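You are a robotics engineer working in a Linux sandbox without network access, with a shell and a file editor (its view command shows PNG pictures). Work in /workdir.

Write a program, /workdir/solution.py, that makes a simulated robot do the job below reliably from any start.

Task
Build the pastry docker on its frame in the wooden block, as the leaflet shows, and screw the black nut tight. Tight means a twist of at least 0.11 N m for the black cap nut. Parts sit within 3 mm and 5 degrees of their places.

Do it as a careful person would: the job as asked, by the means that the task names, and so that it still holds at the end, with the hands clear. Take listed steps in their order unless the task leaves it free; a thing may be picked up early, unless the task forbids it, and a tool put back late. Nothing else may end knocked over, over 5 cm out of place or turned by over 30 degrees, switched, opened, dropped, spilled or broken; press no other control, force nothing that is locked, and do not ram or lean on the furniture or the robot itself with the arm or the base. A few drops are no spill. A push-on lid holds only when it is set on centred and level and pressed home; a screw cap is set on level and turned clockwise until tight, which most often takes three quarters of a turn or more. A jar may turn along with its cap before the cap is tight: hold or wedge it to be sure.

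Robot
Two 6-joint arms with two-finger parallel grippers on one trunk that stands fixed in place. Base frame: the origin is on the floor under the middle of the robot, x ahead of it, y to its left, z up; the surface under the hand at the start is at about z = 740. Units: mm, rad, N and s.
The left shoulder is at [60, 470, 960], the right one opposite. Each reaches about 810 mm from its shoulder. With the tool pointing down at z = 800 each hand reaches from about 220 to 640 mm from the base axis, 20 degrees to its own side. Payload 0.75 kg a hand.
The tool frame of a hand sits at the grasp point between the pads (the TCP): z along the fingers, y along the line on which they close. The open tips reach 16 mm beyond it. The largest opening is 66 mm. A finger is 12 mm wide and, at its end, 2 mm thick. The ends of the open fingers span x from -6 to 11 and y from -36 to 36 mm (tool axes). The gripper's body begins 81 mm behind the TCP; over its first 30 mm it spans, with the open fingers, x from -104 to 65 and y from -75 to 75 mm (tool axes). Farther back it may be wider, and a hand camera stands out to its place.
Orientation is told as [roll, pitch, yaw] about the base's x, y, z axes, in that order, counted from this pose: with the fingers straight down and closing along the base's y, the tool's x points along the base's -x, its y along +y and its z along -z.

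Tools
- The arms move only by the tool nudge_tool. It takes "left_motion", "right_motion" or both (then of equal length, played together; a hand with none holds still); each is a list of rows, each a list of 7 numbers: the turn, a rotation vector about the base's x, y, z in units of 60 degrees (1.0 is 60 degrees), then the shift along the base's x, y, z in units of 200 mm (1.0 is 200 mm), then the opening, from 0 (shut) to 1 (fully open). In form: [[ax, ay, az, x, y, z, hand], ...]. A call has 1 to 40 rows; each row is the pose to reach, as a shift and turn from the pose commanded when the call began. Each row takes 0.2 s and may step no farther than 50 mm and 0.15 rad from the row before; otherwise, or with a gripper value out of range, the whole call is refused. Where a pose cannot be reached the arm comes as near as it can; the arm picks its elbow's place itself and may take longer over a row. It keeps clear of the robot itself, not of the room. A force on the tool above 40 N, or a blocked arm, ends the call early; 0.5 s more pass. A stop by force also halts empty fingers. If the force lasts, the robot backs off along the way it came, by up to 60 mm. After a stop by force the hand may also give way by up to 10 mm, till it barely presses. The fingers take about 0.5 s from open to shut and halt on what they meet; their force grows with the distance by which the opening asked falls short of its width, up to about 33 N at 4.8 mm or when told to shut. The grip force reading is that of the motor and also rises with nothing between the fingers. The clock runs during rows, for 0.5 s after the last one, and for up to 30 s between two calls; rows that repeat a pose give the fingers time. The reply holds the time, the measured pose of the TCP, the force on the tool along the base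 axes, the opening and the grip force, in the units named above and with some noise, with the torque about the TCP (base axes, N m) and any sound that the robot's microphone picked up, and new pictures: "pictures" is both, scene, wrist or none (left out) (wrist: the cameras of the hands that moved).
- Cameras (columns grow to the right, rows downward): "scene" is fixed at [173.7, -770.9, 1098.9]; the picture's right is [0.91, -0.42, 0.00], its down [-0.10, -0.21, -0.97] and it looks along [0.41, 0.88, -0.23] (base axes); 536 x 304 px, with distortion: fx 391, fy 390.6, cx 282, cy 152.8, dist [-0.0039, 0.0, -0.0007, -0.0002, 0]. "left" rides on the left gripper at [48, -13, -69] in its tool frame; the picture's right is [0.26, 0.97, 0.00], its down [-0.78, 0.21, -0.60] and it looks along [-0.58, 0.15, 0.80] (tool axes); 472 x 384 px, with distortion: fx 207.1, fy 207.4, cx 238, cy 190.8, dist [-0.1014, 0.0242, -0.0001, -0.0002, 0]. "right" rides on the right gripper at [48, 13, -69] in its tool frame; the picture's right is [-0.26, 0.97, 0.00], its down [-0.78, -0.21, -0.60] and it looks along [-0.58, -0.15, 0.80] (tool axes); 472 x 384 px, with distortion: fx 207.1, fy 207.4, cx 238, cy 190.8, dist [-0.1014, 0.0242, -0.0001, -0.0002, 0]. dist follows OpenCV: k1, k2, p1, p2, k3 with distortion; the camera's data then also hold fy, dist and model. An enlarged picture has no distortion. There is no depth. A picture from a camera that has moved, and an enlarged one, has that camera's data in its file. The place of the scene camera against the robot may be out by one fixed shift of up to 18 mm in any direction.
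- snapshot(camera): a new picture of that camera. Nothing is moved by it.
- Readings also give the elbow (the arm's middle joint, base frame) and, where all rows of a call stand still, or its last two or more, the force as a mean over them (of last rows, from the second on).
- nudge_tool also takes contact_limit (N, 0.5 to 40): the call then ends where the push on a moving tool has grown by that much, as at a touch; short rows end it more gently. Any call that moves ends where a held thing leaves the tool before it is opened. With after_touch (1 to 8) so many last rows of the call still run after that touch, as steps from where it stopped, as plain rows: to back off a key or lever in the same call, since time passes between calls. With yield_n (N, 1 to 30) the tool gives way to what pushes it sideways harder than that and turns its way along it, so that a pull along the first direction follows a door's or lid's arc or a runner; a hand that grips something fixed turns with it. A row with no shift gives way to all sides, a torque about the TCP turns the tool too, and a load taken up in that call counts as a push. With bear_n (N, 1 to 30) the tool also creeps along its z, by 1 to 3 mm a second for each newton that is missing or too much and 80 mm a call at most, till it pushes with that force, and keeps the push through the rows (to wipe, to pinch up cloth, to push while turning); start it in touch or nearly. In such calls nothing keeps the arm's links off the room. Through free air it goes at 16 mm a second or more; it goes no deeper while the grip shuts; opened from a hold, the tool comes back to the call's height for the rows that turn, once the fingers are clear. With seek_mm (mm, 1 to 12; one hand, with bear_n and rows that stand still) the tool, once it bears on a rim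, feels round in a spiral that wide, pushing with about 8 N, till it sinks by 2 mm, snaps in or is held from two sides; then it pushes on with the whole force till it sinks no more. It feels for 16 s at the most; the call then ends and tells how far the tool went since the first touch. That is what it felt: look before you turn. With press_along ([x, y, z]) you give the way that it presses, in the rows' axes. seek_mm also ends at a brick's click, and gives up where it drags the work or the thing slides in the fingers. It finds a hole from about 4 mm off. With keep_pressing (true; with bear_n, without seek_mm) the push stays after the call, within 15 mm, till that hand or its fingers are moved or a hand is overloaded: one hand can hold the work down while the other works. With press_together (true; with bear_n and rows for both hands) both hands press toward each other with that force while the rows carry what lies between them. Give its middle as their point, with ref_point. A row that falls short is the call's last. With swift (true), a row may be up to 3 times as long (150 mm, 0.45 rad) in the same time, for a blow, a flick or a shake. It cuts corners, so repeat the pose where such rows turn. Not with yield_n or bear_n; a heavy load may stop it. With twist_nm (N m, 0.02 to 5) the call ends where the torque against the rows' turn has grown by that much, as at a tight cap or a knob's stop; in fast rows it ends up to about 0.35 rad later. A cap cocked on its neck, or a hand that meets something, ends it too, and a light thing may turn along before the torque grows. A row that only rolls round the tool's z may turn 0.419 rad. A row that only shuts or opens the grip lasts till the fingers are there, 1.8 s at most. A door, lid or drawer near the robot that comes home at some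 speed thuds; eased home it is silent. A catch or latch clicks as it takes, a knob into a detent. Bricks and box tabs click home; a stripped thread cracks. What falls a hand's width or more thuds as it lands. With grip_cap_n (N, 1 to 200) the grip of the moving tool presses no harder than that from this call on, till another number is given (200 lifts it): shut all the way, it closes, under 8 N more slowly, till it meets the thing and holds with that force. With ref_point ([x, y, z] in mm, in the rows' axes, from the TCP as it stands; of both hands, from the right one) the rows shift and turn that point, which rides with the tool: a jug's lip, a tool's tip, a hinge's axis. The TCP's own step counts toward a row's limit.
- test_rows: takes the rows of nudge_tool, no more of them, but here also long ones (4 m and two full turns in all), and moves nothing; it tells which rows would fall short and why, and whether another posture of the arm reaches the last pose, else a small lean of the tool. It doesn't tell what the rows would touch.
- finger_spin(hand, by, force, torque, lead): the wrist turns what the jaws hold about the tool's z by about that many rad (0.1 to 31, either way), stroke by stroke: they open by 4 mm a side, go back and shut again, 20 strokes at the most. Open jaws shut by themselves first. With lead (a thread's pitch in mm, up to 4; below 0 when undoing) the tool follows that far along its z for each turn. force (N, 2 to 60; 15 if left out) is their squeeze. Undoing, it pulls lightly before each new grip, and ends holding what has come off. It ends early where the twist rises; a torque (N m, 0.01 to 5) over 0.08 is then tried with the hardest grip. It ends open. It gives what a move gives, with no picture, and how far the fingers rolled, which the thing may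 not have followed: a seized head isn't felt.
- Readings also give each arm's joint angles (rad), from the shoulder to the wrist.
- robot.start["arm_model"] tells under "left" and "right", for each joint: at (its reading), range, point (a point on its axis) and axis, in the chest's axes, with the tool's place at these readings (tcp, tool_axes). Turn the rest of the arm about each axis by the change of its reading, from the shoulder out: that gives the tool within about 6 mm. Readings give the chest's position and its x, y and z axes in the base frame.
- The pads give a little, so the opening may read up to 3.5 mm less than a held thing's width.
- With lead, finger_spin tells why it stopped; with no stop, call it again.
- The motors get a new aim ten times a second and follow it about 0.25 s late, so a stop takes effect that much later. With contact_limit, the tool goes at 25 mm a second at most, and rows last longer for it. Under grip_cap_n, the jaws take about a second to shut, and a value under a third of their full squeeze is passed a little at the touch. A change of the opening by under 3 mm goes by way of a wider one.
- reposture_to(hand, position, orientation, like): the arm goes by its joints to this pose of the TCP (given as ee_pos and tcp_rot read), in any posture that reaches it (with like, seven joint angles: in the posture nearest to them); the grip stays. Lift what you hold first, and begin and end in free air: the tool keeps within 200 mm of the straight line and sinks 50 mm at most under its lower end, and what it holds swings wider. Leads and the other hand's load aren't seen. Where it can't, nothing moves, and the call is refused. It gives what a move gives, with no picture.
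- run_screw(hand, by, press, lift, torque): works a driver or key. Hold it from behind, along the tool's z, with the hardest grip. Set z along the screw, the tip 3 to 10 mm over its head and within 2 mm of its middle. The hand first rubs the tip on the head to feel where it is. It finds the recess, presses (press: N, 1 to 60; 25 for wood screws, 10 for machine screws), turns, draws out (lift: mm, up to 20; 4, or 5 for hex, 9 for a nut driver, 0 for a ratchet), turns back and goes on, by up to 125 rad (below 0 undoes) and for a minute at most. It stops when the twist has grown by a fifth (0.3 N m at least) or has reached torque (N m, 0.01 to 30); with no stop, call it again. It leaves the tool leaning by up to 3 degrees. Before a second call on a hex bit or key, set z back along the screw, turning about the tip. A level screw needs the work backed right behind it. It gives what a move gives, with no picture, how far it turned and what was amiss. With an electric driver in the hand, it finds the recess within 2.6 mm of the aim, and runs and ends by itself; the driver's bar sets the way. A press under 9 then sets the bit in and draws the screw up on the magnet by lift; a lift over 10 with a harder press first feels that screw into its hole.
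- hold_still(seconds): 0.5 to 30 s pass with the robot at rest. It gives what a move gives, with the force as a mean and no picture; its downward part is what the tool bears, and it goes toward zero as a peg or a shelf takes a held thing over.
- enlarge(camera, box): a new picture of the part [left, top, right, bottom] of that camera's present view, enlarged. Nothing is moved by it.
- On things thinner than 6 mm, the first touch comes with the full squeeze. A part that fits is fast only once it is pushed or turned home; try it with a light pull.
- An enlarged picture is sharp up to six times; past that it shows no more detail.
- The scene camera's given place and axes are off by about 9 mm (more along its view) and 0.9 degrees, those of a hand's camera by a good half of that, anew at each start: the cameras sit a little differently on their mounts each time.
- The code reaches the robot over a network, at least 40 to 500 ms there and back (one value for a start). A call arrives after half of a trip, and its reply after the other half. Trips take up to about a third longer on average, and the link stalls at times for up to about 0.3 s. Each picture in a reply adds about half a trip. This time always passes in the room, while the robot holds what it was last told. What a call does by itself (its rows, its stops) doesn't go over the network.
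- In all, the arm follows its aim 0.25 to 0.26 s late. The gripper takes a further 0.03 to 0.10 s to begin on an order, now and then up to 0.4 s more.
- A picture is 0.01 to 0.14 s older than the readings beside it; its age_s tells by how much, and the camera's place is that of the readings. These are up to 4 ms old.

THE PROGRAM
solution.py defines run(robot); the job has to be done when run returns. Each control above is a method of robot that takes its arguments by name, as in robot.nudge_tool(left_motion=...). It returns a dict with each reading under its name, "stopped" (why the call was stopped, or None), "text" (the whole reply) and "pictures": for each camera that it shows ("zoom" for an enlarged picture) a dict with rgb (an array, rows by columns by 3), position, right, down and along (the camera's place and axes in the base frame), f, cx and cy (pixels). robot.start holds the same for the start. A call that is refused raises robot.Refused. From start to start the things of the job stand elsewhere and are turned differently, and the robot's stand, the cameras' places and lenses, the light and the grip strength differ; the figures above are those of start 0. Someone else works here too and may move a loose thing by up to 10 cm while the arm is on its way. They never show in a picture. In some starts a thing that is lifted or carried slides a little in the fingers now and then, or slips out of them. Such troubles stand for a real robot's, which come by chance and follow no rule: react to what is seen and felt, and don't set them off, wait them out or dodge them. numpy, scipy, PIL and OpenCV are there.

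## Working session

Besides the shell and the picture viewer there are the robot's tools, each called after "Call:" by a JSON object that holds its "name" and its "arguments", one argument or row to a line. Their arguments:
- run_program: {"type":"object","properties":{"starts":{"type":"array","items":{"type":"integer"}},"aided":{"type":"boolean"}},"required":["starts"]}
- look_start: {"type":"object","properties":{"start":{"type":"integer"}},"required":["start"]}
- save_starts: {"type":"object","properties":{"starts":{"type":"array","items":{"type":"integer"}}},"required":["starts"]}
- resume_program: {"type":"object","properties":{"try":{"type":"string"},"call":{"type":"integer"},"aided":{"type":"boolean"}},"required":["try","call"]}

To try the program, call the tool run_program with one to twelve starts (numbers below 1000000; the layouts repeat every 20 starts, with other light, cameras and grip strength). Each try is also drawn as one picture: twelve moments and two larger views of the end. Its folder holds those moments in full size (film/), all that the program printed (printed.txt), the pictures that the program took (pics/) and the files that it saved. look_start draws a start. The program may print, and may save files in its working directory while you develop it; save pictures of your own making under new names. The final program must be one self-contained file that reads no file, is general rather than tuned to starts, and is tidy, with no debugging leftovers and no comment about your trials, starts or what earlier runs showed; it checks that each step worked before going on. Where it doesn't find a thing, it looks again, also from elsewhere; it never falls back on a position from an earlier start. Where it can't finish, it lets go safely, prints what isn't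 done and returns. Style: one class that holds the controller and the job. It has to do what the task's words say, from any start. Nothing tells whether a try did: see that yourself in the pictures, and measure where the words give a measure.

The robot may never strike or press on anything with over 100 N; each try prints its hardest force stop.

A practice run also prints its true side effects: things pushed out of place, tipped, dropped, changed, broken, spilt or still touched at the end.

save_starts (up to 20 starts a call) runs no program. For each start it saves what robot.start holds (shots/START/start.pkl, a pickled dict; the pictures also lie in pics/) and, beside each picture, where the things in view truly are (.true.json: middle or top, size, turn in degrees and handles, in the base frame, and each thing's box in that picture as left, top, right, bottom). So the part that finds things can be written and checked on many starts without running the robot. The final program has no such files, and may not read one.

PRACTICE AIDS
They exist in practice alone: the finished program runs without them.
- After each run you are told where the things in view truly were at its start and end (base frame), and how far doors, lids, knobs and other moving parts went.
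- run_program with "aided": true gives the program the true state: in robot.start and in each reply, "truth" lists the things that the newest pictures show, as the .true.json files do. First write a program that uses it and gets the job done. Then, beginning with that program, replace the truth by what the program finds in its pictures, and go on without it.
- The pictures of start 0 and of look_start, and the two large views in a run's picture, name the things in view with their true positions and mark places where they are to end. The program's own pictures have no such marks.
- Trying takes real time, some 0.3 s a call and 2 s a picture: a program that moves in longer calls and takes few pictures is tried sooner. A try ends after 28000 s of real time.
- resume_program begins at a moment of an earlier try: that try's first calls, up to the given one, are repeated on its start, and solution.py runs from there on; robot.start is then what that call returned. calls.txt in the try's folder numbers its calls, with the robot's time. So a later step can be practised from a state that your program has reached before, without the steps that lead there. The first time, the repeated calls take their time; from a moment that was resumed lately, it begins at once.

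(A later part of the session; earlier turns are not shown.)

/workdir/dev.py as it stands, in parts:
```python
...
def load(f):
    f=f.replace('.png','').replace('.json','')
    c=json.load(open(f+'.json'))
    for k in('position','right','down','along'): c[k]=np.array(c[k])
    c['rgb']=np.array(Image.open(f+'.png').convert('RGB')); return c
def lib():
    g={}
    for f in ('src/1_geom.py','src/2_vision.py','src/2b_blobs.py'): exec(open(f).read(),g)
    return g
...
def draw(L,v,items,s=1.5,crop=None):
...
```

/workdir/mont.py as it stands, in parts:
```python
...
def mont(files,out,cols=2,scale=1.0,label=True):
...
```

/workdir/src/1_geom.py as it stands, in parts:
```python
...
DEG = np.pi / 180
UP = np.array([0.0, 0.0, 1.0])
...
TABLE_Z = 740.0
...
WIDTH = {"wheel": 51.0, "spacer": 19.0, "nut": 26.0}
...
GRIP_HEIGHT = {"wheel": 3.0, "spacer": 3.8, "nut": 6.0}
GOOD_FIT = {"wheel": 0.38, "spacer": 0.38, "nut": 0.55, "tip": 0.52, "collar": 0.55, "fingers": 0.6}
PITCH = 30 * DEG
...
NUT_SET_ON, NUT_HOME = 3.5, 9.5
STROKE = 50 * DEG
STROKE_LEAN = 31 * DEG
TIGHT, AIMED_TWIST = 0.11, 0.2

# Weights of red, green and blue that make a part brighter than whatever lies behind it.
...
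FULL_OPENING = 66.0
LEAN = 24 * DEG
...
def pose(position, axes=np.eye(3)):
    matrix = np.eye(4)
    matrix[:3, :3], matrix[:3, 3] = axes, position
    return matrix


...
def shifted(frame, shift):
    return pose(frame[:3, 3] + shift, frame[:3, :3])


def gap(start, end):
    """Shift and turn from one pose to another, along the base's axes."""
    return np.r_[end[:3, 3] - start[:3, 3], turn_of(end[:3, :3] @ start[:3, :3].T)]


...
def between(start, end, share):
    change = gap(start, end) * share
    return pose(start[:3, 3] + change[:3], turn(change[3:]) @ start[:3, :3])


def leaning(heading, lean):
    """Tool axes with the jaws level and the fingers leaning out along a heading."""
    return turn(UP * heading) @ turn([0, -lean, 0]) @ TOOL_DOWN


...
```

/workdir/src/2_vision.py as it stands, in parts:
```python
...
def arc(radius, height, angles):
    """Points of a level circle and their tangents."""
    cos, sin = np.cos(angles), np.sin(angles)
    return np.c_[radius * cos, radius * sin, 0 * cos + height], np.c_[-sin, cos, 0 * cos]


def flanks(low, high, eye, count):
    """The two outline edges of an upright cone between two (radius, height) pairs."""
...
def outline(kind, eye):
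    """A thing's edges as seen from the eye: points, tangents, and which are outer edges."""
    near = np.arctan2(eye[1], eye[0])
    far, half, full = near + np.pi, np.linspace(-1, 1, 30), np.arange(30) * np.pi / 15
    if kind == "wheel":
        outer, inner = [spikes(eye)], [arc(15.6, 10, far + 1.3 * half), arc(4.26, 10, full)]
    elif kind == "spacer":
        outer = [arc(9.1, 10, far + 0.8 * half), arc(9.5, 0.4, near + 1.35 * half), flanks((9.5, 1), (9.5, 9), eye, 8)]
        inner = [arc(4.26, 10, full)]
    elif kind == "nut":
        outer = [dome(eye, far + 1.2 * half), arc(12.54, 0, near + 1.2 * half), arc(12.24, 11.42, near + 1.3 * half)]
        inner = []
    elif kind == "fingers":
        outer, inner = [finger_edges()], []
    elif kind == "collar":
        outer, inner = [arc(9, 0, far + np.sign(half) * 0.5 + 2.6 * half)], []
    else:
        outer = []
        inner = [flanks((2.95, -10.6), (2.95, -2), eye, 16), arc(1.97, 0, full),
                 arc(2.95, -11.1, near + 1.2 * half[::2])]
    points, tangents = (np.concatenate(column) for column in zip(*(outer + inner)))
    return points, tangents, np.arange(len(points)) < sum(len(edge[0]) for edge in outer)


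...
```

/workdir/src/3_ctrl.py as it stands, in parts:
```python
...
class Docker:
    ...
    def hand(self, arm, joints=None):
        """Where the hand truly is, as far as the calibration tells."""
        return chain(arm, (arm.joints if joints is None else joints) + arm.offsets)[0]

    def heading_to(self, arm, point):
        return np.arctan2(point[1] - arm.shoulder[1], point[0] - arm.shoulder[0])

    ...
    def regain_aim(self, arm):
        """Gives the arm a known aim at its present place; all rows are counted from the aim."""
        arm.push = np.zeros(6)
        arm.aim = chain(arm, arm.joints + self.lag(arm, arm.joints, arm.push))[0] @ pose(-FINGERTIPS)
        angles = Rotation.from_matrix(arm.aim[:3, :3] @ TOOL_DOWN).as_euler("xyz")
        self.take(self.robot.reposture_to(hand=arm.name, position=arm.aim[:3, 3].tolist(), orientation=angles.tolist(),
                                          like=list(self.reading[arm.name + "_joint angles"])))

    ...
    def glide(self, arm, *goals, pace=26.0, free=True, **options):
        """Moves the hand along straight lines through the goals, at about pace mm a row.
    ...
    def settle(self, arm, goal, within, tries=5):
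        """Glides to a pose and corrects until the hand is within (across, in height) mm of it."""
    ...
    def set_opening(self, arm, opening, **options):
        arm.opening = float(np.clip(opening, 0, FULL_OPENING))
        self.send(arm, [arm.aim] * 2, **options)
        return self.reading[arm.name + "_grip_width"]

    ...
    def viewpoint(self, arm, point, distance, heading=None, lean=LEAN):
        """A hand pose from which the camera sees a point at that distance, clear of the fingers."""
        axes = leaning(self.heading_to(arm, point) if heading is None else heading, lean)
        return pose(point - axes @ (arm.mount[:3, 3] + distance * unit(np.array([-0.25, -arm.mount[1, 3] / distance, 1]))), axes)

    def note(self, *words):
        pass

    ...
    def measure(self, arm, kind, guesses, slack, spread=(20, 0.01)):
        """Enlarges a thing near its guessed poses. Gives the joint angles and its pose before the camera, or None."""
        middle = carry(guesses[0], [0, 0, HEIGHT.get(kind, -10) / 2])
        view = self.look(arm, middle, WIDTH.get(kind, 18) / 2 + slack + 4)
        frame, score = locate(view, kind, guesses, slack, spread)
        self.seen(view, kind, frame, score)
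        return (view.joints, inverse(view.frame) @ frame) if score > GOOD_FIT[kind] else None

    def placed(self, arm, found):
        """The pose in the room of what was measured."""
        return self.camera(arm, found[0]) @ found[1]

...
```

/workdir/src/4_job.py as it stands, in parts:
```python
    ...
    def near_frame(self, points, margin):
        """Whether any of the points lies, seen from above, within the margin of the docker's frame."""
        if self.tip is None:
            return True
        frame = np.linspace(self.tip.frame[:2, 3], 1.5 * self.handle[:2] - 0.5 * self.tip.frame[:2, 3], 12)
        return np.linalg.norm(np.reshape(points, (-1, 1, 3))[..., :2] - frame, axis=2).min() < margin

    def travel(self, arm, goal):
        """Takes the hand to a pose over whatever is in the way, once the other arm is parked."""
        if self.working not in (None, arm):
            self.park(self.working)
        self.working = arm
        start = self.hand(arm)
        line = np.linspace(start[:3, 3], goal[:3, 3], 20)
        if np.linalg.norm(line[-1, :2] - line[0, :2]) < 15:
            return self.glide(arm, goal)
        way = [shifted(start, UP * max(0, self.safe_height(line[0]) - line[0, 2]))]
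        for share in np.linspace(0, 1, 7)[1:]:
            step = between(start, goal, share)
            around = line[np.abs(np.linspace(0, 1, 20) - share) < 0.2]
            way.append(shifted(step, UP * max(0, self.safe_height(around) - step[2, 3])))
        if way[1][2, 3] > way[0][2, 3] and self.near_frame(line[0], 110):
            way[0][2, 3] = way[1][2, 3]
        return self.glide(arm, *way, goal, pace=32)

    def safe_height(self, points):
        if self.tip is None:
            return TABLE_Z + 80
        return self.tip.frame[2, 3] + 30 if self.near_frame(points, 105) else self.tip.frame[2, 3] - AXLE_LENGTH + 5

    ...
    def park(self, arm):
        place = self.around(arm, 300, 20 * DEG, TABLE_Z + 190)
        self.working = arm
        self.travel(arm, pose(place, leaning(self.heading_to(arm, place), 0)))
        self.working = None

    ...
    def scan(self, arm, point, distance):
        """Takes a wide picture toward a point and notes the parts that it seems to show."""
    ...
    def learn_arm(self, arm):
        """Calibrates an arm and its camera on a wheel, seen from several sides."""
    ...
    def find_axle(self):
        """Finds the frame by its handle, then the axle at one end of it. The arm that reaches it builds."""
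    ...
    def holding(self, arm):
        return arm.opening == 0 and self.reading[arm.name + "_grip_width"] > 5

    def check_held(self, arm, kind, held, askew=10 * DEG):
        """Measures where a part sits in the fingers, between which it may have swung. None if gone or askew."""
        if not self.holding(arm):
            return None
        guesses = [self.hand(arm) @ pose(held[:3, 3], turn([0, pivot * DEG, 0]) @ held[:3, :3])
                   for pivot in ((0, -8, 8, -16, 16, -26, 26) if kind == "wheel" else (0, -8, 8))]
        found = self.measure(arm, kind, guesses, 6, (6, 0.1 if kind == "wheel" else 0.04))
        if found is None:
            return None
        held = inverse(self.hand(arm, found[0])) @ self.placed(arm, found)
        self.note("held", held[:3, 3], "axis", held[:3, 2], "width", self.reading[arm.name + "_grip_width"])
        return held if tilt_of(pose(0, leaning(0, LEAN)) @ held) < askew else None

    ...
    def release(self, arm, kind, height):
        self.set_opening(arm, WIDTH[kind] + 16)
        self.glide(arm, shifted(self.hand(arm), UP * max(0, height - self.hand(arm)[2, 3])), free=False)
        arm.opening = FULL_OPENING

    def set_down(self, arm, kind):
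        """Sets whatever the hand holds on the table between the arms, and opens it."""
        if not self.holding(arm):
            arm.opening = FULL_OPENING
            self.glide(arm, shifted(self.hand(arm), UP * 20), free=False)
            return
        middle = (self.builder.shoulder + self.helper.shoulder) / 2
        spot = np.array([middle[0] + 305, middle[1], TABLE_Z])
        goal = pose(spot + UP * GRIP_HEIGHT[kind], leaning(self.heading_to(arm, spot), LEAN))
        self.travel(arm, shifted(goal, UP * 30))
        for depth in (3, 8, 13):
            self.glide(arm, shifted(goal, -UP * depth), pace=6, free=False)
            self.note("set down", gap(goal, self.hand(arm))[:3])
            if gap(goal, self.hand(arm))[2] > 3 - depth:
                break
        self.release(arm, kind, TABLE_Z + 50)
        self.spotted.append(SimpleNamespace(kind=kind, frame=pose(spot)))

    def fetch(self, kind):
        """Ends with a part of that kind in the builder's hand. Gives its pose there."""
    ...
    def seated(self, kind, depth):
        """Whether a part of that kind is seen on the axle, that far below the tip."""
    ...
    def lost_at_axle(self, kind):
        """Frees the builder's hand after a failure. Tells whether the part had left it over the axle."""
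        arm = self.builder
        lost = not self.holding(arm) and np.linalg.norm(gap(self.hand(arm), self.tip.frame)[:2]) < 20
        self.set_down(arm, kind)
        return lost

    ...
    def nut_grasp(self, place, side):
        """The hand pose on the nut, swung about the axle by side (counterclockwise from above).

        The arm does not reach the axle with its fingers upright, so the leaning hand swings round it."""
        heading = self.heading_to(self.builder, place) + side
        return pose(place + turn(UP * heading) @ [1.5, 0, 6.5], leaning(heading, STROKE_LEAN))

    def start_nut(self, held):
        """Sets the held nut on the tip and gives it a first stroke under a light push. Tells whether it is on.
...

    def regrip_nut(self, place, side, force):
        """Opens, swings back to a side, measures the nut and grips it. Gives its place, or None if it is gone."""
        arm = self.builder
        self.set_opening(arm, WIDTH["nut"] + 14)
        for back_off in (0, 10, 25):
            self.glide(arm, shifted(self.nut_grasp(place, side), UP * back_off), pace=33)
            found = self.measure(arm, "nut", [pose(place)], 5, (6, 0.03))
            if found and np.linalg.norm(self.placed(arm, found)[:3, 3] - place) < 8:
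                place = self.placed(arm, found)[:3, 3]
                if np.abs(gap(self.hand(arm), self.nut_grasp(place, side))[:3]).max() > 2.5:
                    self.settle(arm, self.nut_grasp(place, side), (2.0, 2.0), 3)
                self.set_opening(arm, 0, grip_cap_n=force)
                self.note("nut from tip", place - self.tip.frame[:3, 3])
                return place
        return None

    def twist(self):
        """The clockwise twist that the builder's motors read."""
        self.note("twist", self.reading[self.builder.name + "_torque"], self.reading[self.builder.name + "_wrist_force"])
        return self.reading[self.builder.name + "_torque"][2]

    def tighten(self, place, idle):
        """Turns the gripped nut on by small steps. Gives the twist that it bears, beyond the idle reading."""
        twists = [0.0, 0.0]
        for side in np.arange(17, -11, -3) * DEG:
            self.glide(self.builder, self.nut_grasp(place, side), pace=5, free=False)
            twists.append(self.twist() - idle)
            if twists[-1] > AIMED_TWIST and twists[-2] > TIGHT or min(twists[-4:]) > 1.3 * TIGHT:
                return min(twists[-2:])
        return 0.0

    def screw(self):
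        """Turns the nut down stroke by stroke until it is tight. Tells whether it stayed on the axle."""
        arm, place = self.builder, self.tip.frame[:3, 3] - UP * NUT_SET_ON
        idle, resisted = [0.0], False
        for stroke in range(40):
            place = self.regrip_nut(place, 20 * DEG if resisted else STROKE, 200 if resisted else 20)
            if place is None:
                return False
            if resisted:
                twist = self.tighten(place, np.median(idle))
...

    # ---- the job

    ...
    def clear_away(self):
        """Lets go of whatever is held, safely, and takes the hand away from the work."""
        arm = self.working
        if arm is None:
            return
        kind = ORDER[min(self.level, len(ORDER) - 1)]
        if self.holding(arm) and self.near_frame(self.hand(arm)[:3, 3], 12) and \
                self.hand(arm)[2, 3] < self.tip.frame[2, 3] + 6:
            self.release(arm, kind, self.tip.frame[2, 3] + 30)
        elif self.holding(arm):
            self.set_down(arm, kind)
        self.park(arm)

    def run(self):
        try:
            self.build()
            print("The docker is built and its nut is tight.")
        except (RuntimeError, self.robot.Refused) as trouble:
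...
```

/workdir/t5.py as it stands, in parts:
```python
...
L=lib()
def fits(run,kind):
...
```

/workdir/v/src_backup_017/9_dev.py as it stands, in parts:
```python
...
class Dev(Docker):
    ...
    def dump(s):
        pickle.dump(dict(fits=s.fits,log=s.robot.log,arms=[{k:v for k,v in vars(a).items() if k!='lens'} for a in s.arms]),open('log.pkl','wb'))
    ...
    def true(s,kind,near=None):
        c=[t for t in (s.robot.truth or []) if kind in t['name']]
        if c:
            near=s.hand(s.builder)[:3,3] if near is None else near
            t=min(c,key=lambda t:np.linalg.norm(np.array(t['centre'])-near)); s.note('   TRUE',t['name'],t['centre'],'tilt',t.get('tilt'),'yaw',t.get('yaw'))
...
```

```bash
cd /workdir && cat > t10.py <<'E'
from t5 import *
import sys
from multiprocessing import Pool
def data():
    out=[]
    for run in sorted(glob.glob('runs/018_start*')):
        D=pickle.load(open(run+'/log.pkl','rb')); W={}
        w=66
        for n,name,k,x in D['log']:
            w=x.get('left_grip_width',w); W[n]=w
        for f,v,t in fits(run,'nut'):
            if t is None or f['score']<.45: continue
            eye=v.frame[:3,3]; d=f['frame'][:3,3]-eye
            cls=('held' if W[f['n']]<30 else 'axle' if t[0][2]>850 else 'table')
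            out.append(dict(run=run,n=f['n'],cls=cls,head=np.degrees(np.arctan2(d[1],d[0])),v=v,old=f['frame'],true=t[0]-[0,0,8],score=f['score']))
    return out
A=data()
for run in {a['run'] for a in A}:
    for cls in('held','axle','table'):
        B=[a for a in A if a['run']==run and a['cls']==cls]
        med=np.median([a['old'][:3,3]-a['true'] for a in B],0)
        for a in B: a['guess']=a['true']+med if cls=='axle' else a['old'][:3,3]
def one(i):
    a=A[i]; rng=np.random.default_rng(i)
    G=L['pose'](a['guess']+rng.normal(0,1.5,3),a['old'][:3,:3] if a['cls']=='held' else np.eye(3))
    return L['locate'](a['v'],'nut',[G],5,(6,SP if a['cls']!='held' else .04))
if __name__=='__main__':
  for SP in map(float,sys.argv[1:]):
    with Pool(8) as p: R=p.map(one,range(len(A)))
    for a,r in zip(A,R): a['new'],a['s']=r
    for cls in('held','axle','table'):
        B=[a for a in A if a['cls']==cls]; E=[];O=[]
        for run in {a['run'] for a in A}:
            C=[a for a in B if a['run']==run]
            for key,dst in(('new',E),('old',O)):
                e=np.array([a[key][:3,3]-a['true'] for a in C]); e-=np.median(e,0); dst+=list(e)
                if key=='new':
                    for a,x in zip(C,e): a['e']=x
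        E=np.array(E);O=np.array(O); s=np.array([a['s'] for a in B])
        print(SP,cls,len(B),'std new',E.std(0),'old',O.std(0),'>3:',(np.linalg.norm(E,axis=1)>3).sum(),(np.linalg.norm(O,axis=1)>3).sum(),'score',np.percentile(s,[0,5,50,100]),'new-old',np.median([a['new'][:3,3]-a['old'][:3,3] for a in B],0))
  ims=[]
  for cls,k in(('axle',8),('held',4)):
    B=sorted([a for a in A if a['cls']==cls],key=lambda a:-np.linalg.norm(a['e']))[:k]
    for a in B: print(a['run'],a['n'],round(a['head']),a['e'],round(a['s'],2)); ims.append(draw(L,a['v'],[('nut',a['new'])],1))
  mont(ims,'v/a.png',4,.75)
E
nproc; python - <<'E'
f='/workdir/src/2_vision.py'
s=open(f).read()
s=s.replace("arc(12.54, 0, near + 1.2 * half), arc(12.24, 11.42, near + 1.3 * half)]","arc(12.54, 0, near + 1.2 * half), arc(12.24, 11.42, near + 1.3 * half),\n                 flanks((12.6, 1), (12.6, 10), eye, 15)]")
open(f,'w').write(s)
E
OMP_NUM_THREADS=1 python t10.py 0.03 0.01
```

```text
2
0.03 held 48 std new [1.88 0.62 0.51] old [1.87 0.47 0.5 ] >3: 4 4 score [0.54 0.62 0.71 0.81] new-old [-0.45  0.24  0.38]
0.03 axle 321 std new [1.09 0.58 0.56] old [2.42 0.86 1.16] >3: 18 35 score [0.5  0.58 0.66 0.77] new-old [-1.48 -0.46  0.76]
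0.03 table 25 std new [0.42 0.25 0.41] old [0.26 0.23 0.28] >3: 0 0 score [0.64 0.7  0.78 0.85] new-old [-0.3   0.07  0.29]
0.01 held 48 std new [1.88 0.62 0.51] old [1.87 0.47 0.5 ] >3: 4 4 score [0.54 0.62 0.71 0.81] new-old [-0.45  0.24  0.38]
0.01 axle 321 std new [0.86 0.54 0.5 ] old [2.42 0.86 1.16] >3: 8 35 score [0.51 0.58 0.66 0.77] new-old [-1.61 -0.48  0.82]
0.01 table 25 std new [0.24 0.21 0.31] old [0.26 0.23 0.28] >3: 0 0 score [0.64 0.68 0.77 0.85] new-old [-0.08 -0.04  0.08]
runs/018_start11 389 16 [ 3.55  0.85 -1.91] 0.6
runs/018_start9 408 -13 [-2.66  2.    0.84] 0.57
runs/018_start2 385 13 [ 2.62  1.18 -1.38] 0.68
runs/018_start5 472 19 [ 2.82  0.83 -1.19] 0.61
runs/018_start8 339 18 [ 2.33  1.76 -0.94] 0.61
runs/018_start7 376 16 [ 2.21  1.31 -1.64] 0.65
runs/018_start14 462 24 [ 2.41  0.94 -1.59] 0.68
runs/018_start8 408 18 [ 2.79  0.47 -1.07] 0.68
runs/018_start5 363 -11 [10.05  2.01  0.82] 0.81
runs/018_start2 284 -18 [5.   0.28 0.43] 0.76
runs/018_start8 284 -12 [ 3.71 -0.01 -0.54] 0.78
runs/018_start14 364 -8 [-3.24 -0.64 -1.27] 0.79
```

View /workdir/v/a.png

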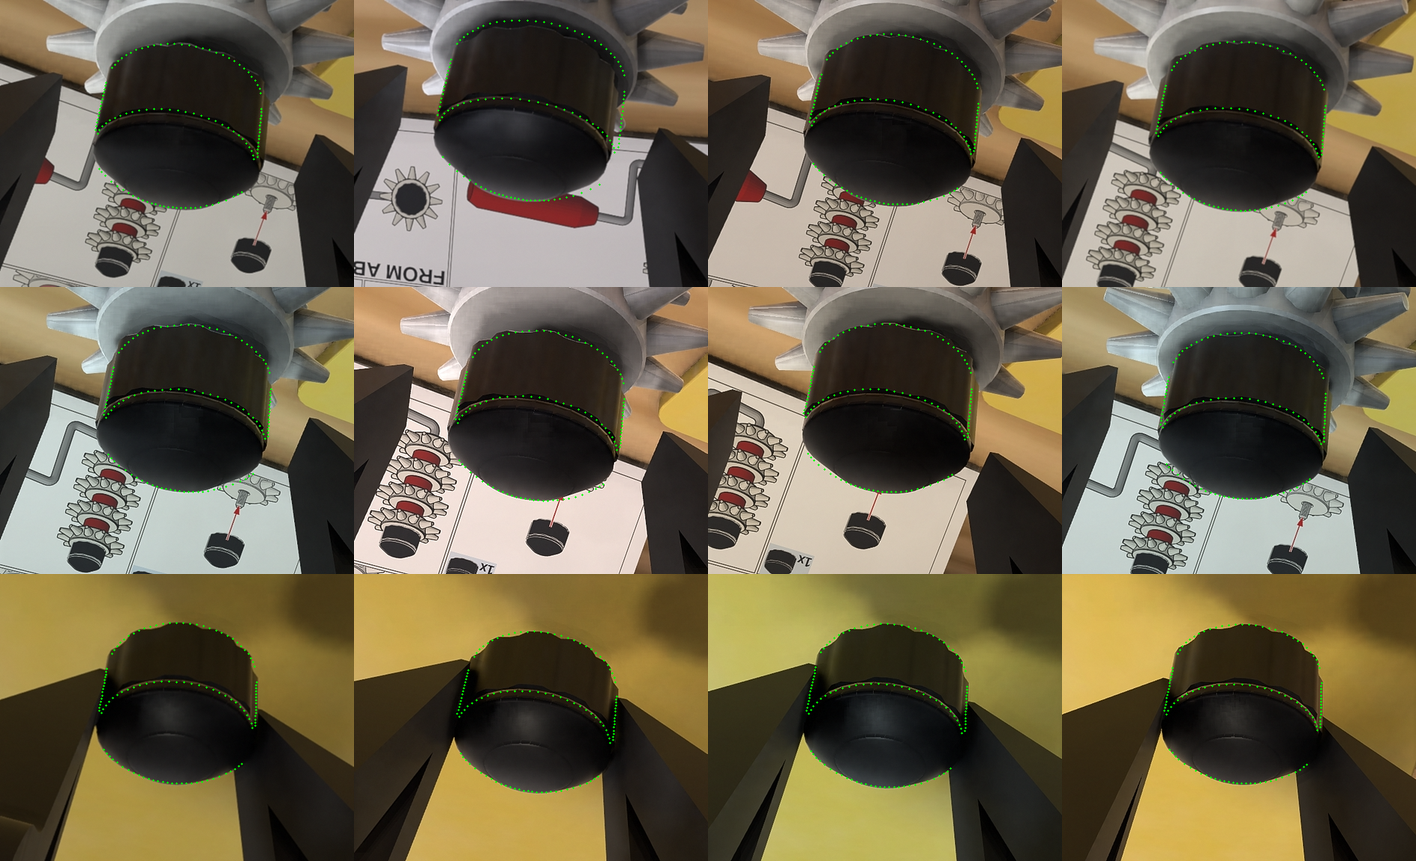

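```bash
cd /workdir && cat > t11.py <<'E'
from t5 import *
S=[]
for run in sorted(glob.glob('runs/01[68]_start*')):
    F=[(f,v) for f,v,t in fits(run,'tip')]
    if not F: continue
    f,v=F[-1]
    S.append(round(L['locate'](v,'nut',[L['pose'](f['frame'][:3,3]-[0,0,4])],5,(6,.01))[1],2))
    for f,v,t in fits(run,'nut'):
        if t is not None and np.linalg.norm(t[0]-f['frame'][:3,3])>60: print(run,f['n'],f['score'],L['locate'](v,'nut',[L['pose'](f['frame'][:3,3])],14,(20,.01))[1])
print(S)
E
python t11.py; python - <<'E'
import json,glob
f=sorted(glob.glob('/workdir/shots/0/pics/*scene*.true.json'))[0]
for t in json.load(open(f)) if isinstance(json.load(open(f)),list) else json.load(open(f))['things']: print(t)
E
python - <<'E'
import pickle,numpy as np,glob,re
for run in sorted(glob.glob('/workdir/runs/018_start*')):
    P=[]
    for l in open(run+'/printed.txt'):
        m=re.match(r'\[(\d+) .*TRUE (.*) \[(.*)\] tilt (\d+) yaw (.*)',l)
        if m:
            p=np.array(eval(m[3]))
            if p[2]<760 and all(k!=m[2] or np.linalg.norm(q-p)>8 for k,q,_ in P): P.append((m[2],p,m[1]))
    print(run[-7:],*['%s@%s(%d,%d)'%(k.split()[-1][0],n,p[0],p[1]) for k,p,n in P if np.linalg.norm(p[:2]-[362,5])>25])
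E
```

```text
runs/016_start8 272 0.25829412069685603 0.29626740948726077
runs/018_start11 306 0.23113256219852818 0.28677752467007334
runs/018_start11 307 0.29013495242548354 0.3044772155082772
runs/018_start4 278 0.025226718531554157 0.048655137176220276
runs/018_start8 274 0.32195639153131766 0.31701624298976416
[0.09, 0.26, 0.29, 0.11, 0.1, 0.11, 0.08, 0.11, 0.08, 0.1, 0.11, 0.1, 0.1, 0.12, 0.09]
{'name': 'spiked wheel', 'centre': [507.0, 216.0, 754.0], 'size': [51.0, 51.0, 10.0], 'yaw': -91.0, 'tilt': 0, 'foot_top_z': [749.0, 759.0], 'box': [230, 182, 249, 188]}
{'name': 'red spacer', 'centre': [632.0, -216.0, 754.0], 'size': [19.0, 19.0, 10.0], 'yaw': -93.0, 'tilt': 0, 'foot_top_z': [749.0, 759.0], 'box': [370, 236, 381, 245]}
{'name': 'spiked wheel', 'centre': [517.0, -220.0, 754.0], 'size': [51.0, 51.0, 10.0], 'yaw': -81.0, 'tilt': 0, 'foot_top_z': [749.0, 759.0], 'box': [310, 247, 339, 262]}
{'name': 'red spacer', 'centre': [620.0, 209.0, 754.0], 'size': [19.0, 19.0, 10.0], 'yaw': -91.0, 'tilt': 0, 'foot_top_z': [749.0, 759.0]}
{'name': 'spiked wheel', 'centre': [617.0, 296.0, 754.0], 'size': [51.0, 51.0, 10.0], 'yaw': -71.0, 'tilt': 0, 'foot_top_z': [749.0, 759.0], 'box': [257, 170, 274, 176]}
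{'name': 'red spacer', 'centre': [507.0, -308.0, 754.0], 'size': [19.0, 19.0, 10.0], 'yaw': -93.0, 'tilt': 0, 'foot_top_z': [749.0, 759.0], 'box': [342, 274, 354, 286]}
{'name': 'spiked wheel', 'centre': [618.0, -305.0, 754.0], 'size': [51.0, 51.0, 10.0], 'yaw': -86.0, 'tilt': 0, 'foot_top_z': [749.0, 759.0], 'box': [387, 256, 418, 273]}
{'name': 'black cap nut', 'centre': [512.0, 304.0, 757.0], 'size': [26.0, 26.0, 17.0], 'yaw': -91.0, 'tilt': 0, 'foot_top_z': [749.0, 766.0], 'box': [227, 171, 235, 179]}
{'name': 'docker frame', 'centre': [536.0, -13.0, 817.0], 'size': [175.0, 24.0, 97.0], 'yaw': -90.0, 'tilt': 0, 'foot_top_z': [768.0, 865.0], 'box': [267, 156, 307, 201]}
{'name': 'wooden assembly block', 'centre': [536.0, 0.0, 783.0], 'size': [210.0, 100.0, 86.0], 'yaw': -90.0, 'tilt': 0, 'foot_top_z': [740.0, 826.0], 'box': [246, 183, 324, 237]}
{'name': 'yellow cutting board', 'centre': [566.0, 255.0, 744.0], 'size': [180.0, 220.0, 9.0], 'yaw': -91.0, 'tilt': 0, 'foot_top_z': [740.0, 749.0], 'box': [211, 169, 301, 197]}
{'name': 'yellow cutting board', 'centre': [570.0, -263.0, 744.0], 'size': [180.0, 220.0, 9.0], 'yaw': -93.0, 'tilt': 0, 'foot_top_z': [740.0, 749.0], 'box': [287, 231, 448, 308]}
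start11 w@7(522,-200) w@25(508,210) s@68(621,205) w@90(616,292) s@114(508,-287) s@133(638,-201) s@217(490,-243) w@268(619,-289) n@306(510,296)
start14 w@7(511,-210) w@25(508,210) s@69(621,205) w@93(616,292) s@117(506,-298) w@178(616,-290) s@232(626,-200) w@302(500,-181) w@305(541,-238) n@354(511,298)
start15 w@7(511,-210) w@25(510,215) s@68(622,199) w@92(627,287) s@116(506,-298) s@197(626,-200) w@237(616,-290) n@276(523,303)
start16 w@7(520,-205) w@25(508,210) s@69(621,205) w@95(615,290) s@118(509,-292) s@136(400,-59) s@206(635,-203) w@245(619,-292) n@283(511,297)
_start2 w@7(511,-210) w@25(513,200) s@67(626,192) w@89(623,280) w@92(596,221) s@122(506,-298) s@201(626,-200) w@239(616,-290) n@277(518,288)
_start3 w@7(533,-190) w@25(508,210) s@69(621,205) w@92(616,292) s@116(515,-277) s@196(648,-198) w@234(625,-286) n@272(511,296)
_start4 w@7(512,-193) w@25(507,217) s@67(619,205) w@91(618,288) s@114(507,-281) s@195(627,-182) w@233(617,-272) n@275(514,301) n@278(497,213)
_start5 w@7(511,-202) w@25(617,282) w@45(511,197) s@68(624,195) s@119(513,-290) s@227(625,-182) w@271(622,-273) n@356(512,285)
_start6 w@7(511,-210) w@25(509,213) s@68(620,208) w@90(612,294) s@113(506,-298) s@195(626,-200) w@235(616,-290) n@274(507,297)
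_start7 w@7(506,-211) w@11(566,-239) w@12(622,-275) w@30(508,210) s@73(623,207) w@97(618,294) s@122(515,-299) s@211(619,-184) s@243(408,58) n@310(513,300)
_start8 w@7(539,-194) w@25(508,210) s@67(621,205) w@90(616,292) s@114(513,-279) s@193(653,-212) w@232(622,-297) n@274(511,298)
_start9 w@7(518,-201) w@25(509,210) s@68(621,194) w@90(624,282) s@113(507,-288) s@190(633,-199) w@229(617,-288) n@275(520,297)
```

```bash
cd /workdir && cat > ed.py <<'E'
def sub(f,a,b,n=1):
    s=open(f).read(); assert a in s,(f,a); open(f,'w').write(s.replace(a,b) if n==0 else s.replace(a,b,n))
def cut(f,a,b,new):
    s=open(f).read(); i=s.index(a); j=s.index(b,i); open(f,'w').write(s[:i]+new+s[j:])
g,v,b,c,j='src/1_geom.py','src/2_vision.py','src/2b_blobs.py','src/3_ctrl.py','src/4_job.py'
E
python - <<'E'
from ed import *
sub(g,'"nut": 0.55,','"nut": 0.48,')
sub(g,'TIGHT, AIMED_TWIST = 0.11, 0.2\n','TIGHT, AIMED_TWIST = 0.11, 0.23\n')
cut(j,'    def travel(','    def safe_height','''    def travel(self, arm, goal):
        """Takes the hand to a pose, low and round the frame or else over it, once the other arm is parked."""
        if self.working not in (None, arm):
            self.park(self.working)
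        self.working = arm
        start = self.hand(arm)
        straight = np.linspace(start[:3, 3], goal[:3, 3], 21)
        if np.linalg.norm(straight[-1, :2] - straight[0, :2]) < 15:
            return self.glide(arm, goal)
        shares = np.linspace(0, 1, 21)
        bows = [straight - np.outer(np.sin(np.pi * shares), [depth, 0, 0]) for depth in (0, 30, 60, 90, 120)]
        line = next((bow for bow in bows if not self.near_frame(bow, 105)), straight)
        way = [shifted(start, UP * max(0, self.safe_height(line[0]) - line[0, 2]))]
        for point, share in zip(line[2::2], shares[2::2]):
            height = max(point[2], self.safe_height(line[np.abs(shares - share) < 0.16]))
            way.append(pose([*point[:2], height], between(start, goal, share)[:3, :3]))
        if way[1][2, 3] > way[0][2, 3] and self.near_frame(line[0], 110):
            way[0][2, 3] = way[1][2, 3]
        return self.glide(arm, *way, goal, pace=32)

''')
sub(j,'''        self.travel(arm, shifted(goal, UP * 30))
        for depth in (3, 8, 13):
''','''        if self.holding(arm):
            self.travel(arm, shifted(goal, UP * 30))
        if not self.holding(arm):
            arm.opening = FULL_OPENING
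            self.glide(arm, shifted(self.hand(arm), UP * 20), free=False)
            return
        for depth in (3, 8, 13):
''')
sub(j,'''        if not self.holding(arm):
            arm.opening = FULL_OPENING
            self.glide(arm, shifted(self.hand(arm), UP * 20), free=False)
            return
        middle =''','''        middle =''')
sub(j,'[1.5, 0, 6.5], leaning(heading, STROKE_LEAN))','[3.0, 0, 5.5], leaning(heading, STROKE_LEAN))')
cut(j,'    def regrip_nut(','    # ---- the job','''    def regrip_nut(self, place, side, force):
        """Opens, swings back to a side, measures the nut and grips it. Gives its place, or None if it is gone."""
        arm = self.builder
        for back_off in (0, 10, 25, 10):
            self.set_opening(arm, WIDTH["nut"] + 14)
            self.glide(arm, shifted(self.nut_grasp(place, side), UP * back_off), pace=33)
            found = self.measure(arm, "nut", [pose(place)], 5, (6, 0.01))
            miss = self.placed(arm, found)[:3, 3] - place if found else None
            if miss is None or np.hypot(*miss[:2]) > 12 or abs(miss[2]) > 5:
                continue
            place = place + miss
            if np.abs(gap(self.hand(arm), self.nut_grasp(place, side))[:3]).max() > 2.5:
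                self.settle(arm, self.nut_grasp(place, side), (2.0, 2.0), 3)
            self.note("nut from tip", place - self.tip.frame[:3, 3])
            if abs(self.set_opening(arm, 0, grip_cap_n=force) - WIDTH["nut"]) < 4:
                self.tip.frame[:2, 3] = place[:2]
                return place
        return None

    def twist(self):
        """The clockwise twist that the builder's motors read."""
        self.note("twist", self.reading[self.builder.name + "_torque"], self.reading[self.builder.name + "_wrist_force"])
        return self.reading[self.builder.name + "_torque"][2]

    def tighten(self, place, idle):
        """Turns the gripped nut on by small steps. Gives the twist that it bears beyond the idle reading."""
        twists = [0.0]
        for side in np.arange(17, -14, -3) * DEG:
            if self.glide(self.builder, self.nut_grasp(place, side), pace=5, free=False):
                break
            twists.append(self.twist() - idle)
            if twists[-1] > AIMED_TWIST and twists[-2] > TIGHT or min(twists[-5:]) > 1.3 * TIGHT:
                return np.mean(twists[-2:])
        return 0.0

    def screw(self):
        """Turns the nut down stroke by stroke until it is tight. Tells whether it stayed on the axle."""
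        arm, place = self.builder, self.tip.frame[:3, 3] - UP * NUT_SET_ON
        idle, resisted = [0.0], False
        for stroke in range(40):
            place = self.regrip_nut(place, 20 * DEG if resisted else STROKE, 200 if resisted else 20)
            if place is None:
                return False
            if resisted:
                twist, resisted = self.tighten(place, np.median(idle)), False
                if twist > TIGHT:
                    print(f"The nut bears a twist of {twist:.2f} N m.")
                    return True
            else:
                end = shifted(self.nut_grasp(place, -STROKE), -UP * (2 if stroke < 3 else 0))
                resisted = bool(self.glide(arm, end, pace=33, free=False, twist_nm=0.13))
                if not resisted:
                    idle.append(self.twist())
                    resisted = idle[-1] > np.median(idle) + TIGHT or stroke > 28
        raise RuntimeError("the nut does not get tight")

    def fit_nut(self):
        arm = self.builder
        for _ in range(5):
            started = self.start_nut(self.fetch("nut"))
            on_axle = started or self.lost_at_axle("nut") and self.seated("nut", NUT_SET_ON)
            while on_axle:
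                tight = self.screw()
                self.release(arm, "nut", self.tip.frame[2, 3] + 30)
                if tight and self.seated("nut", NUT_HOME):
                    return
                if tight:
                    raise RuntimeError("the nut is tight but not seen at its place")
                on_axle = False
            self.set_opening(arm, FULL_OPENING, grip_cap_n=200)
        raise RuntimeError("the nut would not go on the axle")

''')
E
cat > x10.py <<'E'
def run(robot):
    d=Dev(robot); arm=d.builder; rng=np.random.default_rng(int(abs(robot.start['left_ee_pos'][0])*10))
    try:
        for a in d.arms: d.regain_aim(a)
        d.park(d.helper)
        d.learn_arm(arm); d.find_axle()
        for kind,spot in (('spacer',np.array([400,120,TABLE_Z])),('nut',np.array([560,260,TABLE_Z]))):
            for k in range(5):
                held=d.fetch(kind)
                h=rng.uniform(50,130)
                goal=pose(spot+UP*h,leaning(d.heading_to(arm,spot),LEAN+rng.uniform(-.1,.4)))
                d.travel(arm,goal); arm.opening=50; d.glide(arm,shifted(goal,[10,-10,10]))
                arm.opening=66; d.scan(arm,spot,260)
                t=min([t for t in d.robot.truth if kind in t['name']],key=lambda t:np.linalg.norm(np.array(t['centre'])-spot))
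                print('DROP',kind,round(h),t)
                if t['tilt']>10 and not(kind=='spacer' and t['tilt']>170):
                    c=[p for p in d.spotted if p.kind==kind]
                    place=min(c,key=lambda p:np.linalg.norm(p.frame[:3,3]-t['centre'])).frame[:3,3] if c else np.array(t['centre'])
                    for side in (0,40,-40,20):
                        d.travel(arm,d.viewpoint(arm,place,160,d.heading_to(arm,place)+side*DEG)); d.measure(arm,kind,[pose(place)],14)
                    break
    except RuntimeError as e: print(e)
    finally: d.dump()
E
./mk.sh x10.py
```

```text
(no output)
```

Call:
{"name": "run_program", "arguments": {
  "starts": [0,1,2,3,4,5,6,8,9,10,12,13],
  "aided": true
}}

```text
start 0: the program ran to its end; ended at 343 s after 186 calls; force stops 0; side effects: none; picture: runs/019_start0/film.png
truly, at the start (base frame, mm): spiked wheel middle [507.0, 216.0, 754.0], turned -91.0 degrees; red spacer middle [632.0, -216.0, 754.0], turned -93.0 degrees; spiked wheel middle [517.0, -220.0, 754.0], turned -81.0 degrees; red spacer middle [620.0, 209.0, 754.0], turned -91.0 degrees; spiked wheel middle [617.0, 296.0, 754.0], turned -71.0 degrees; red spacer middle [507.0, -308.0, 754.0], turned -93.0 degrees; spiked wheel middle [618.0, -305.0, 754.0], turned -86.0 degrees; black cap nut middle [512.0, 304.0, 757.0], turned -91.0 degrees; docker frame middle [536.0, -13.0, 817.0], turned -90.0 degrees; wooden assembly block middle [536.0, 0.0, 783.0], turned -90.0 degrees; yellow cutting board middle [566.0, 255.0, 744.0], turned -91.0 degrees; yellow cutting board middle [570.0, -263.0, 744.0], turned -93.0 degrees
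truly, at the end (base frame, mm): spiked wheel middle [507.0, 216.0, 754.0], turned -91.0 degrees; red spacer middle [632.0, -216.0, 754.0], turned -93.0 degrees; spiked wheel middle [517.0, -220.0, 754.0], turned -81.0 degrees; red spacer middle [401.0, 129.0, 750.0], turned -134.0 degrees; spiked wheel middle [617.0, 296.0, 754.0], turned -71.0 degrees; red spacer middle [507.0, -308.0, 754.0], turned -93.0 degrees; spiked wheel middle [618.0, -305.0, 754.0], turned -86.0 degrees; black cap nut middle [593.0, 254.0, 757.0], turned -90.0 degrees; yellow cutting board middle [566.0, 255.0, 744.0], turned -91.0 degrees; yellow cutting board middle [570.0, -263.0, 744.0], turned -93.0 degrees; wooden assembly block middle [536.0, 0.0, 783.0], turned -90.0 degrees; docker frame middle [536.0, -13.0, 817.0], turned -90.0 degrees
0.47  0.18 -0.32] [0.12 0.08 0.02]
[154 284s] seen nut [645.33 223.85 772.32] axis [ 0.14 -0.54] score 0.76
[154 284s]    TRUE black cap nut [646.0, 233.0, 779.0] tilt 0 yaw -97.0
[154 284s] held [ 3.84 -0.07  4.79] axis [-0.41 -0.01 -0.91] width 24.5
[158 294s] scan [('wheel', [623.0, 286.0]), ('wheel', [508.0, 206.0]), ('nut', [570.0, 254.0])]
DROP nut 100 {'name': 'black cap nut', 'centre': [567.0, 264.0, 757.0], 'size': [26.0, 26.0, 17.0], 'yaw': -93.0, 'tilt': 0, 'foot_top_z': [749.0, 766.0]}
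[160 298s] scan [('wheel', [624.0, 287.0]), ('wheel', [509.0, 205.0]), ('nut', [571.0, 255.0])]
[161 298s] seen nut [567.15 255.46 751.18] axis [ 0.48 -0.46] score 0.82
[161 298s]    TRUE black cap nut [567.0, 264.0, 757.0] tilt 0 yaw -93.0
[164 305s] seen nut [567.01 255.43 750.93] axis [ 0.41 -0.42] score 0.79
[164 305s]    TRUE black cap nut [567.0, 264.0, 757.0] tilt 0 yaw -93.0
[164 305s] calibration [ 0.   -0.09 -0.29  2.38 -0.14  1.54 -0.22  0.11 -0.04] rms 0.43
[165 307s] settle [-0.28 -0.73 -0.27] [-0.04  0.07 -0.1 ]
[168 310s] seen nut [567.85 255.84 773.89] axis [ 0.1  -0.73] score 0.77
[168 310s]    TRUE black cap nut [568.0, 264.0, 781.0] tilt 0 yaw -94.0
[168 310s] held [ 2.42 -0.07  4.78] axis [-0.41 -0.01 -0.91] width 24.3
[172 318s] scan [('wheel', [623.0, 286.0]), ('wheel', [509.0, 206.0]), ('nut', [574.0, 259.0])]
DROP nut 68 {'name': 'black cap nut', 'centre': [571.0, 268.0, 757.0], 'size': [26.0, 26.0, 17.0], 'yaw': -89.0, 'tilt': 0, 'foot_top_z': [749.0, 766.0]}
[174 322s] scan [('wheel', [623.0, 286.0]), ('wheel', [510.0, 205.0]), ('nut', [574.0, 259.0])]
[175 322s] seen nut [570.13 259.93 751.59] axis [ 0.76 -0.39] score 0.81
[175 322s]    TRUE black cap nut [571.0, 268.0, 757.0] tilt 0 yaw -89.0
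[178 329s] seen nut [570.17 259.93 751.23] axis [ 0.82 -0.43] score 0.77
[178 329s]    TRUE black cap nut [571.0, 268.0, 757.0] tilt 0 yaw -89.0
[178 329s] calibration [ 0.   -0.1  -0.26  2.38 -0.15  1.54 -0.22  0.1  -0.04] rms 0.42
[179 332s] settle [-0.06 -0.35 -0.32] [-0.2  -0.03  0.37]
[182 334s] seen nut [569.96 259.2  774.5 ] axis [ 0.54 -0.57] score 0.7
[182 334s]    TRUE black cap nut [570.0, 268.0, 781.0] tilt 0 yaw -90.0
[182 334s] held [ 2.75 -0.16  4.75] axis [-0.41 -0.01 -0.91] width 24.6
[186 343s] scan [('wheel', [623.0, 286.0]), ('wheel', [509.0, 205.0]), ('nut', [596.0, 244.0])]
DROP nut 72 {'name': 'black cap nut', 'centre': [593.0, 254.0, 757.0], 'size': [26.0, 26.0, 17.0], 'yaw': -90.0, 'tilt': 0, 'foot_top_z': [749.0, 766.0]}

start 1: the program ran to its end; ended at 315 s after 161 calls; force stops 0; side effects: none; picture: runs/019_start1/film.png
truly, at the start (base frame, mm): spiked wheel middle [508.0, 210.0, 754.0], turned -90.0 degrees; red spacer middle [644.0, -209.0, 754.0], turned -101.0 degrees; spiked wheel middle [529.0, -197.0, 754.0], turned -89.0 degrees; red spacer middle [621.0, 205.0, 754.0], turned -90.0 degrees; spiked wheel middle [616.0, 292.0, 754.0], turned -70.0 degrees; red spacer middle [508.0, -283.0, 754.0], turned -101.0 degrees; spiked wheel middle [617.0, -296.0, 754.0], turned -94.0 degrees; black cap nut middle [511.0, 298.0, 757.0], turned -90.0 degrees; docker frame middle [536.0, -13.0, 817.0], turned -90.0 degrees; wooden assembly block middle [536.0, 0.0, 783.0], turned -90.0 degrees; yellow cutting board middle [566.0, 250.0, 744.0], turned -90.0 degrees
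truly, at the end (base frame, mm): spiked wheel middle [508.0, 210.0, 754.0], turned -90.0 degrees; red spacer middle [644.0, -209.0, 754.0], turned -101.0 degrees; spiked wheel middle [529.0, -197.0, 754.0], turned -89.0 degrees; red spacer middle [419.0, 95.0, 750.0], turned -137.0 degrees; spiked wheel middle [616.0, 292.0, 754.0], turned -70.0 degrees; red spacer middle [508.0, -283.0, 754.0], turned -101.0 degrees; spiked wheel middle [617.0, -296.0, 754.0], turned -94.0 degrees; black cap nut middle [609.0, 227.0, 757.0], turned -105.0 degrees; yellow cutting board middle [566.0, 250.0, 744.0], turned -90.0 degrees; yellow cutting board middle [576.0, -247.0, 744.0], turned -101.0 degrees; wooden assembly block middle [536.0, 0.0, 783.0], turned -90.0 degrees; docker frame middle [536.0, -13.0, 817.0], turned -90.0 degrees; docker leaflet middle [825.0, 14.0, 873.0], turned -90.0 degrees
e [-1.2  -1.02 -0.34] [-0.31  0.14 -0.16]
[129 251s] seen nut [579.82 252.51 772.67] axis [ 0.71 -0.9 ] score 0.75
[129 251s]    TRUE black cap nut [581.0, 245.0, 780.0] tilt 1 yaw -94.0
[129 251s] held [3.65 0.45 5.65] axis [-0.41 -0.01 -0.91] width 24.3
[133 261s] scan [('wheel', [619.0, 298.0]), ('wheel', [508.0, 214.0]), ('nut', [587.0, 248.0])]
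DROP nut 76 {'name': 'black cap nut', 'centre': [587.0, 244.0, 757.0], 'size': [26.0, 26.0, 17.0], 'yaw': -95.0, 'tilt': 0, 'foot_top_z': [749.0, 766.0]}
[135 266s] scan [('wheel', [619.0, 299.0]), ('nut', [588.0, 249.0])]
[136 266s] seen nut [585.6  250.79 749.55] axis [ 0.42 -0.52] score 0.7
[136 266s]    TRUE black cap nut [587.0, 244.0, 757.0] tilt 0 yaw -95.0
[139 272s] seen nut [585.22 251.2  749.79] axis [ 0.54 -0.51] score 0.74
[139 272s]    TRUE black cap nut [587.0, 244.0, 757.0] tilt 0 yaw -95.0
[139 272s] calibration [ 0.    0.01  0.   -2.4   1.03 -1.21 -0.23  0.15  0.04] rms 0.7
[140 275s] settle [-0.51  0.78  0.28] [0.23 0.06 0.07]
[143 278s] seen nut [583.96 251.11 771.13] axis [ 0.52 -0.83] score 0.73
[143 278s]    TRUE black cap nut [585.0, 244.0, 779.0] tilt 1 yaw -95.0
[143 278s] held [3.49 0.54 4.59] axis [-0.41 -0.01 -0.91] width 24.3
[147 288s] scan [('wheel', [619.0, 297.0]), ('wheel', [508.0, 214.0]), ('nut', [580.0, 250.0])]
DROP nut 71 {'name': 'black cap nut', 'centre': [579.0, 245.0, 757.0], 'size': [26.0, 26.0, 17.0], 'yaw': -96.0, 'tilt': 0, 'foot_top_z': [749.0, 766.0]}
[149 292s] scan [('wheel', [619.0, 299.0]), ('wheel', [515.0, 214.0]), ('nut', [581.0, 252.0])]
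[150 292s] seen nut [578.09 252.68 749.93] axis [ 0.62 -0.62] score 0.75
[150 292s]    TRUE black cap nut [579.0, 245.0, 757.0] tilt 0 yaw -96.0
[153 299s] seen nut [577.9  252.79 750.01] axis [ 0.59 -0.57] score 0.77
[153 299s]    TRUE black cap nut [579.0, 245.0, 757.0] tilt 0 yaw -96.0
[153 299s] calibration [ 0.   -0.   -0.   -2.4   1.04 -1.2  -0.24  0.16  0.04] rms 0.68
[154 302s] settle [-0.02  1.17  0.47] [ 0.37  0.03 -0.21]
[157 305s] seen nut [577.64 250.9  773.33] axis [-0.39 -0.01] score 0.73
[157 305s]    TRUE black cap nut [579.0, 243.0, 781.0] tilt 1 yaw -96.0
[157 305s] held [3.04 0.6  4.53] axis [-0.41 -0.02 -0.91] width 24.6
  [159] nudge_tool: heard: thud
[161 315s] scan [('wheel', [619.0, 297.0]), ('wheel', [508.0, 214.0]), ('nut', [611.0, 233.0])]
DROP nut 113 {'name': 'black cap nut', 'centre': [609.0, 227.0, 757.0], 'size': [26.0, 26.0, 17.0], 'yaw': -105.0, 'tilt': 0, 'foot_top_z': [749.0, 766.0]}

start 2: the program ran to its end; ended at 230 s after 142 calls; force stops 0; side effects: none; picture: runs/019_start2/film.png
truly, at the start (base frame, mm): spiked wheel middle [513.0, 200.0, 754.0], turned -91.0 degrees; red spacer middle [626.0, -200.0, 754.0], turned -90.0 degrees; spiked wheel middle [511.0, -210.0, 754.0], turned -78.0 degrees; red spacer middle [626.0, 192.0, 754.0], turned -91.0 degrees; spiked wheel middle [623.0, 280.0, 754.0], turned -71.0 degrees; red spacer middle [506.0, -298.0, 754.0], turned -90.0 degrees; spiked wheel middle [616.0, -290.0, 754.0], turned -83.0 degrees; black cap nut middle [518.0, 288.0, 757.0], turned -91.0 degrees; docker frame middle [536.0, -13.0, 817.0], turned -90.0 degrees; yellow cutting board middle [566.0, -250.0, 744.0], turned -90.0 degrees; wooden assembly block middle [536.0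, 0.0, 783.0], turned -90.0 degrees; yellow cutting board middle [572.0, 239.0, 744.0], turned -91.0 degrees
truly, at the end (base frame, mm): spiked wheel middle [513.0, 200.0, 754.0], turned -91.0 degrees; red spacer middle [626.0, -200.0, 754.0], turned -90.0 degrees; spiked wheel middle [511.0, -210.0, 754.0], turned -78.0 degrees; red spacer middle [397.0, 143.0, 750.0], turned -133.0 degrees; spiked wheel middle [623.0, 280.0, 754.0], turned -71.0 degrees; red spacer middle [506.0, -298.0, 754.0], turned -90.0 degrees; spiked wheel middle [616.0, -290.0, 754.0], turned -83.0 degrees; black cap nut middle [572.0, 268.0, 762.0], turned -112.0 degrees; yellow cutting board middle [572.0, 239.0, 744.0], turned -91.0 degrees; wooden assembly block middle [536.0, 0.0, 783.0], turned -90.0 degrees; docker frame middle [536.0, -13.0, 817.0], turned -90.0 degrees; yellow cutting board middle [566.0, -250.0, 744.0], turned -90.0 degrees; docker leaflet middle [831.0, 25.0, 873.0], turned -92.0 degrees
re 0.82
[108 172s]    TRUE black cap nut [518.0, 288.0, 757.0] tilt 0 yaw -91.0
[111 177s] seen nut [511.82 276.86 751.33] axis [ 0.89 -0.3 ] score 0.78
[111 177s]    TRUE black cap nut [518.0, 288.0, 757.0] tilt 0 yaw -91.0
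[111 177s] calibration [ 0.   -0.03 -0.32  3.42  1.11 -3.07  0.04  0.14  0.09] rms 0.52
[112 179s] settle [-1.36  0.32 -1.  ] [0.01 0.41 0.26]
[115 182s] seen nut [511.1  277.06 774.21] axis [ 0.6  -0.33] score 0.74
[115 182s]    TRUE black cap nut [517.0, 288.0, 781.0] tilt 0 yaw -92.0
[115 182s] held [4.54 0.8  5.33] axis [-0.42  0.   -0.91] width 24.3
  [117] nudge_tool: heard: thud
[119 190s] scan [('wheel', [622.0, 265.0]), ('wheel', [508.0, 185.0]), ('nut', [565.0, 261.0])]
DROP nut 112 {'name': 'black cap nut', 'centre': [567.0, 274.0, 757.0], 'size': [26.0, 26.0, 17.0], 'yaw': -90.0, 'tilt': 0, 'foot_top_z': [749.0, 766.0]}
[121 194s] scan [('wheel', [623.0, 264.0]), ('wheel', [507.0, 183.0]), ('nut', [565.0, 261.0])]
[122 194s] seen nut [560.95 261.81 751.99] axis [ 0.86 -0.32] score 0.84
[122 194s]    TRUE black cap nut [567.0, 274.0, 757.0] tilt 0 yaw -90.0
[125 200s] seen nut [561.11 261.97 751.46] axis [ 0.91 -0.35] score 0.79
[125 200s]    TRUE black cap nut [567.0, 274.0, 757.0] tilt 0 yaw -90.0
[125 200s] calibration [ 0.   -0.05 -0.29  3.42  1.1  -3.05  0.03  0.14  0.09] rms 0.51
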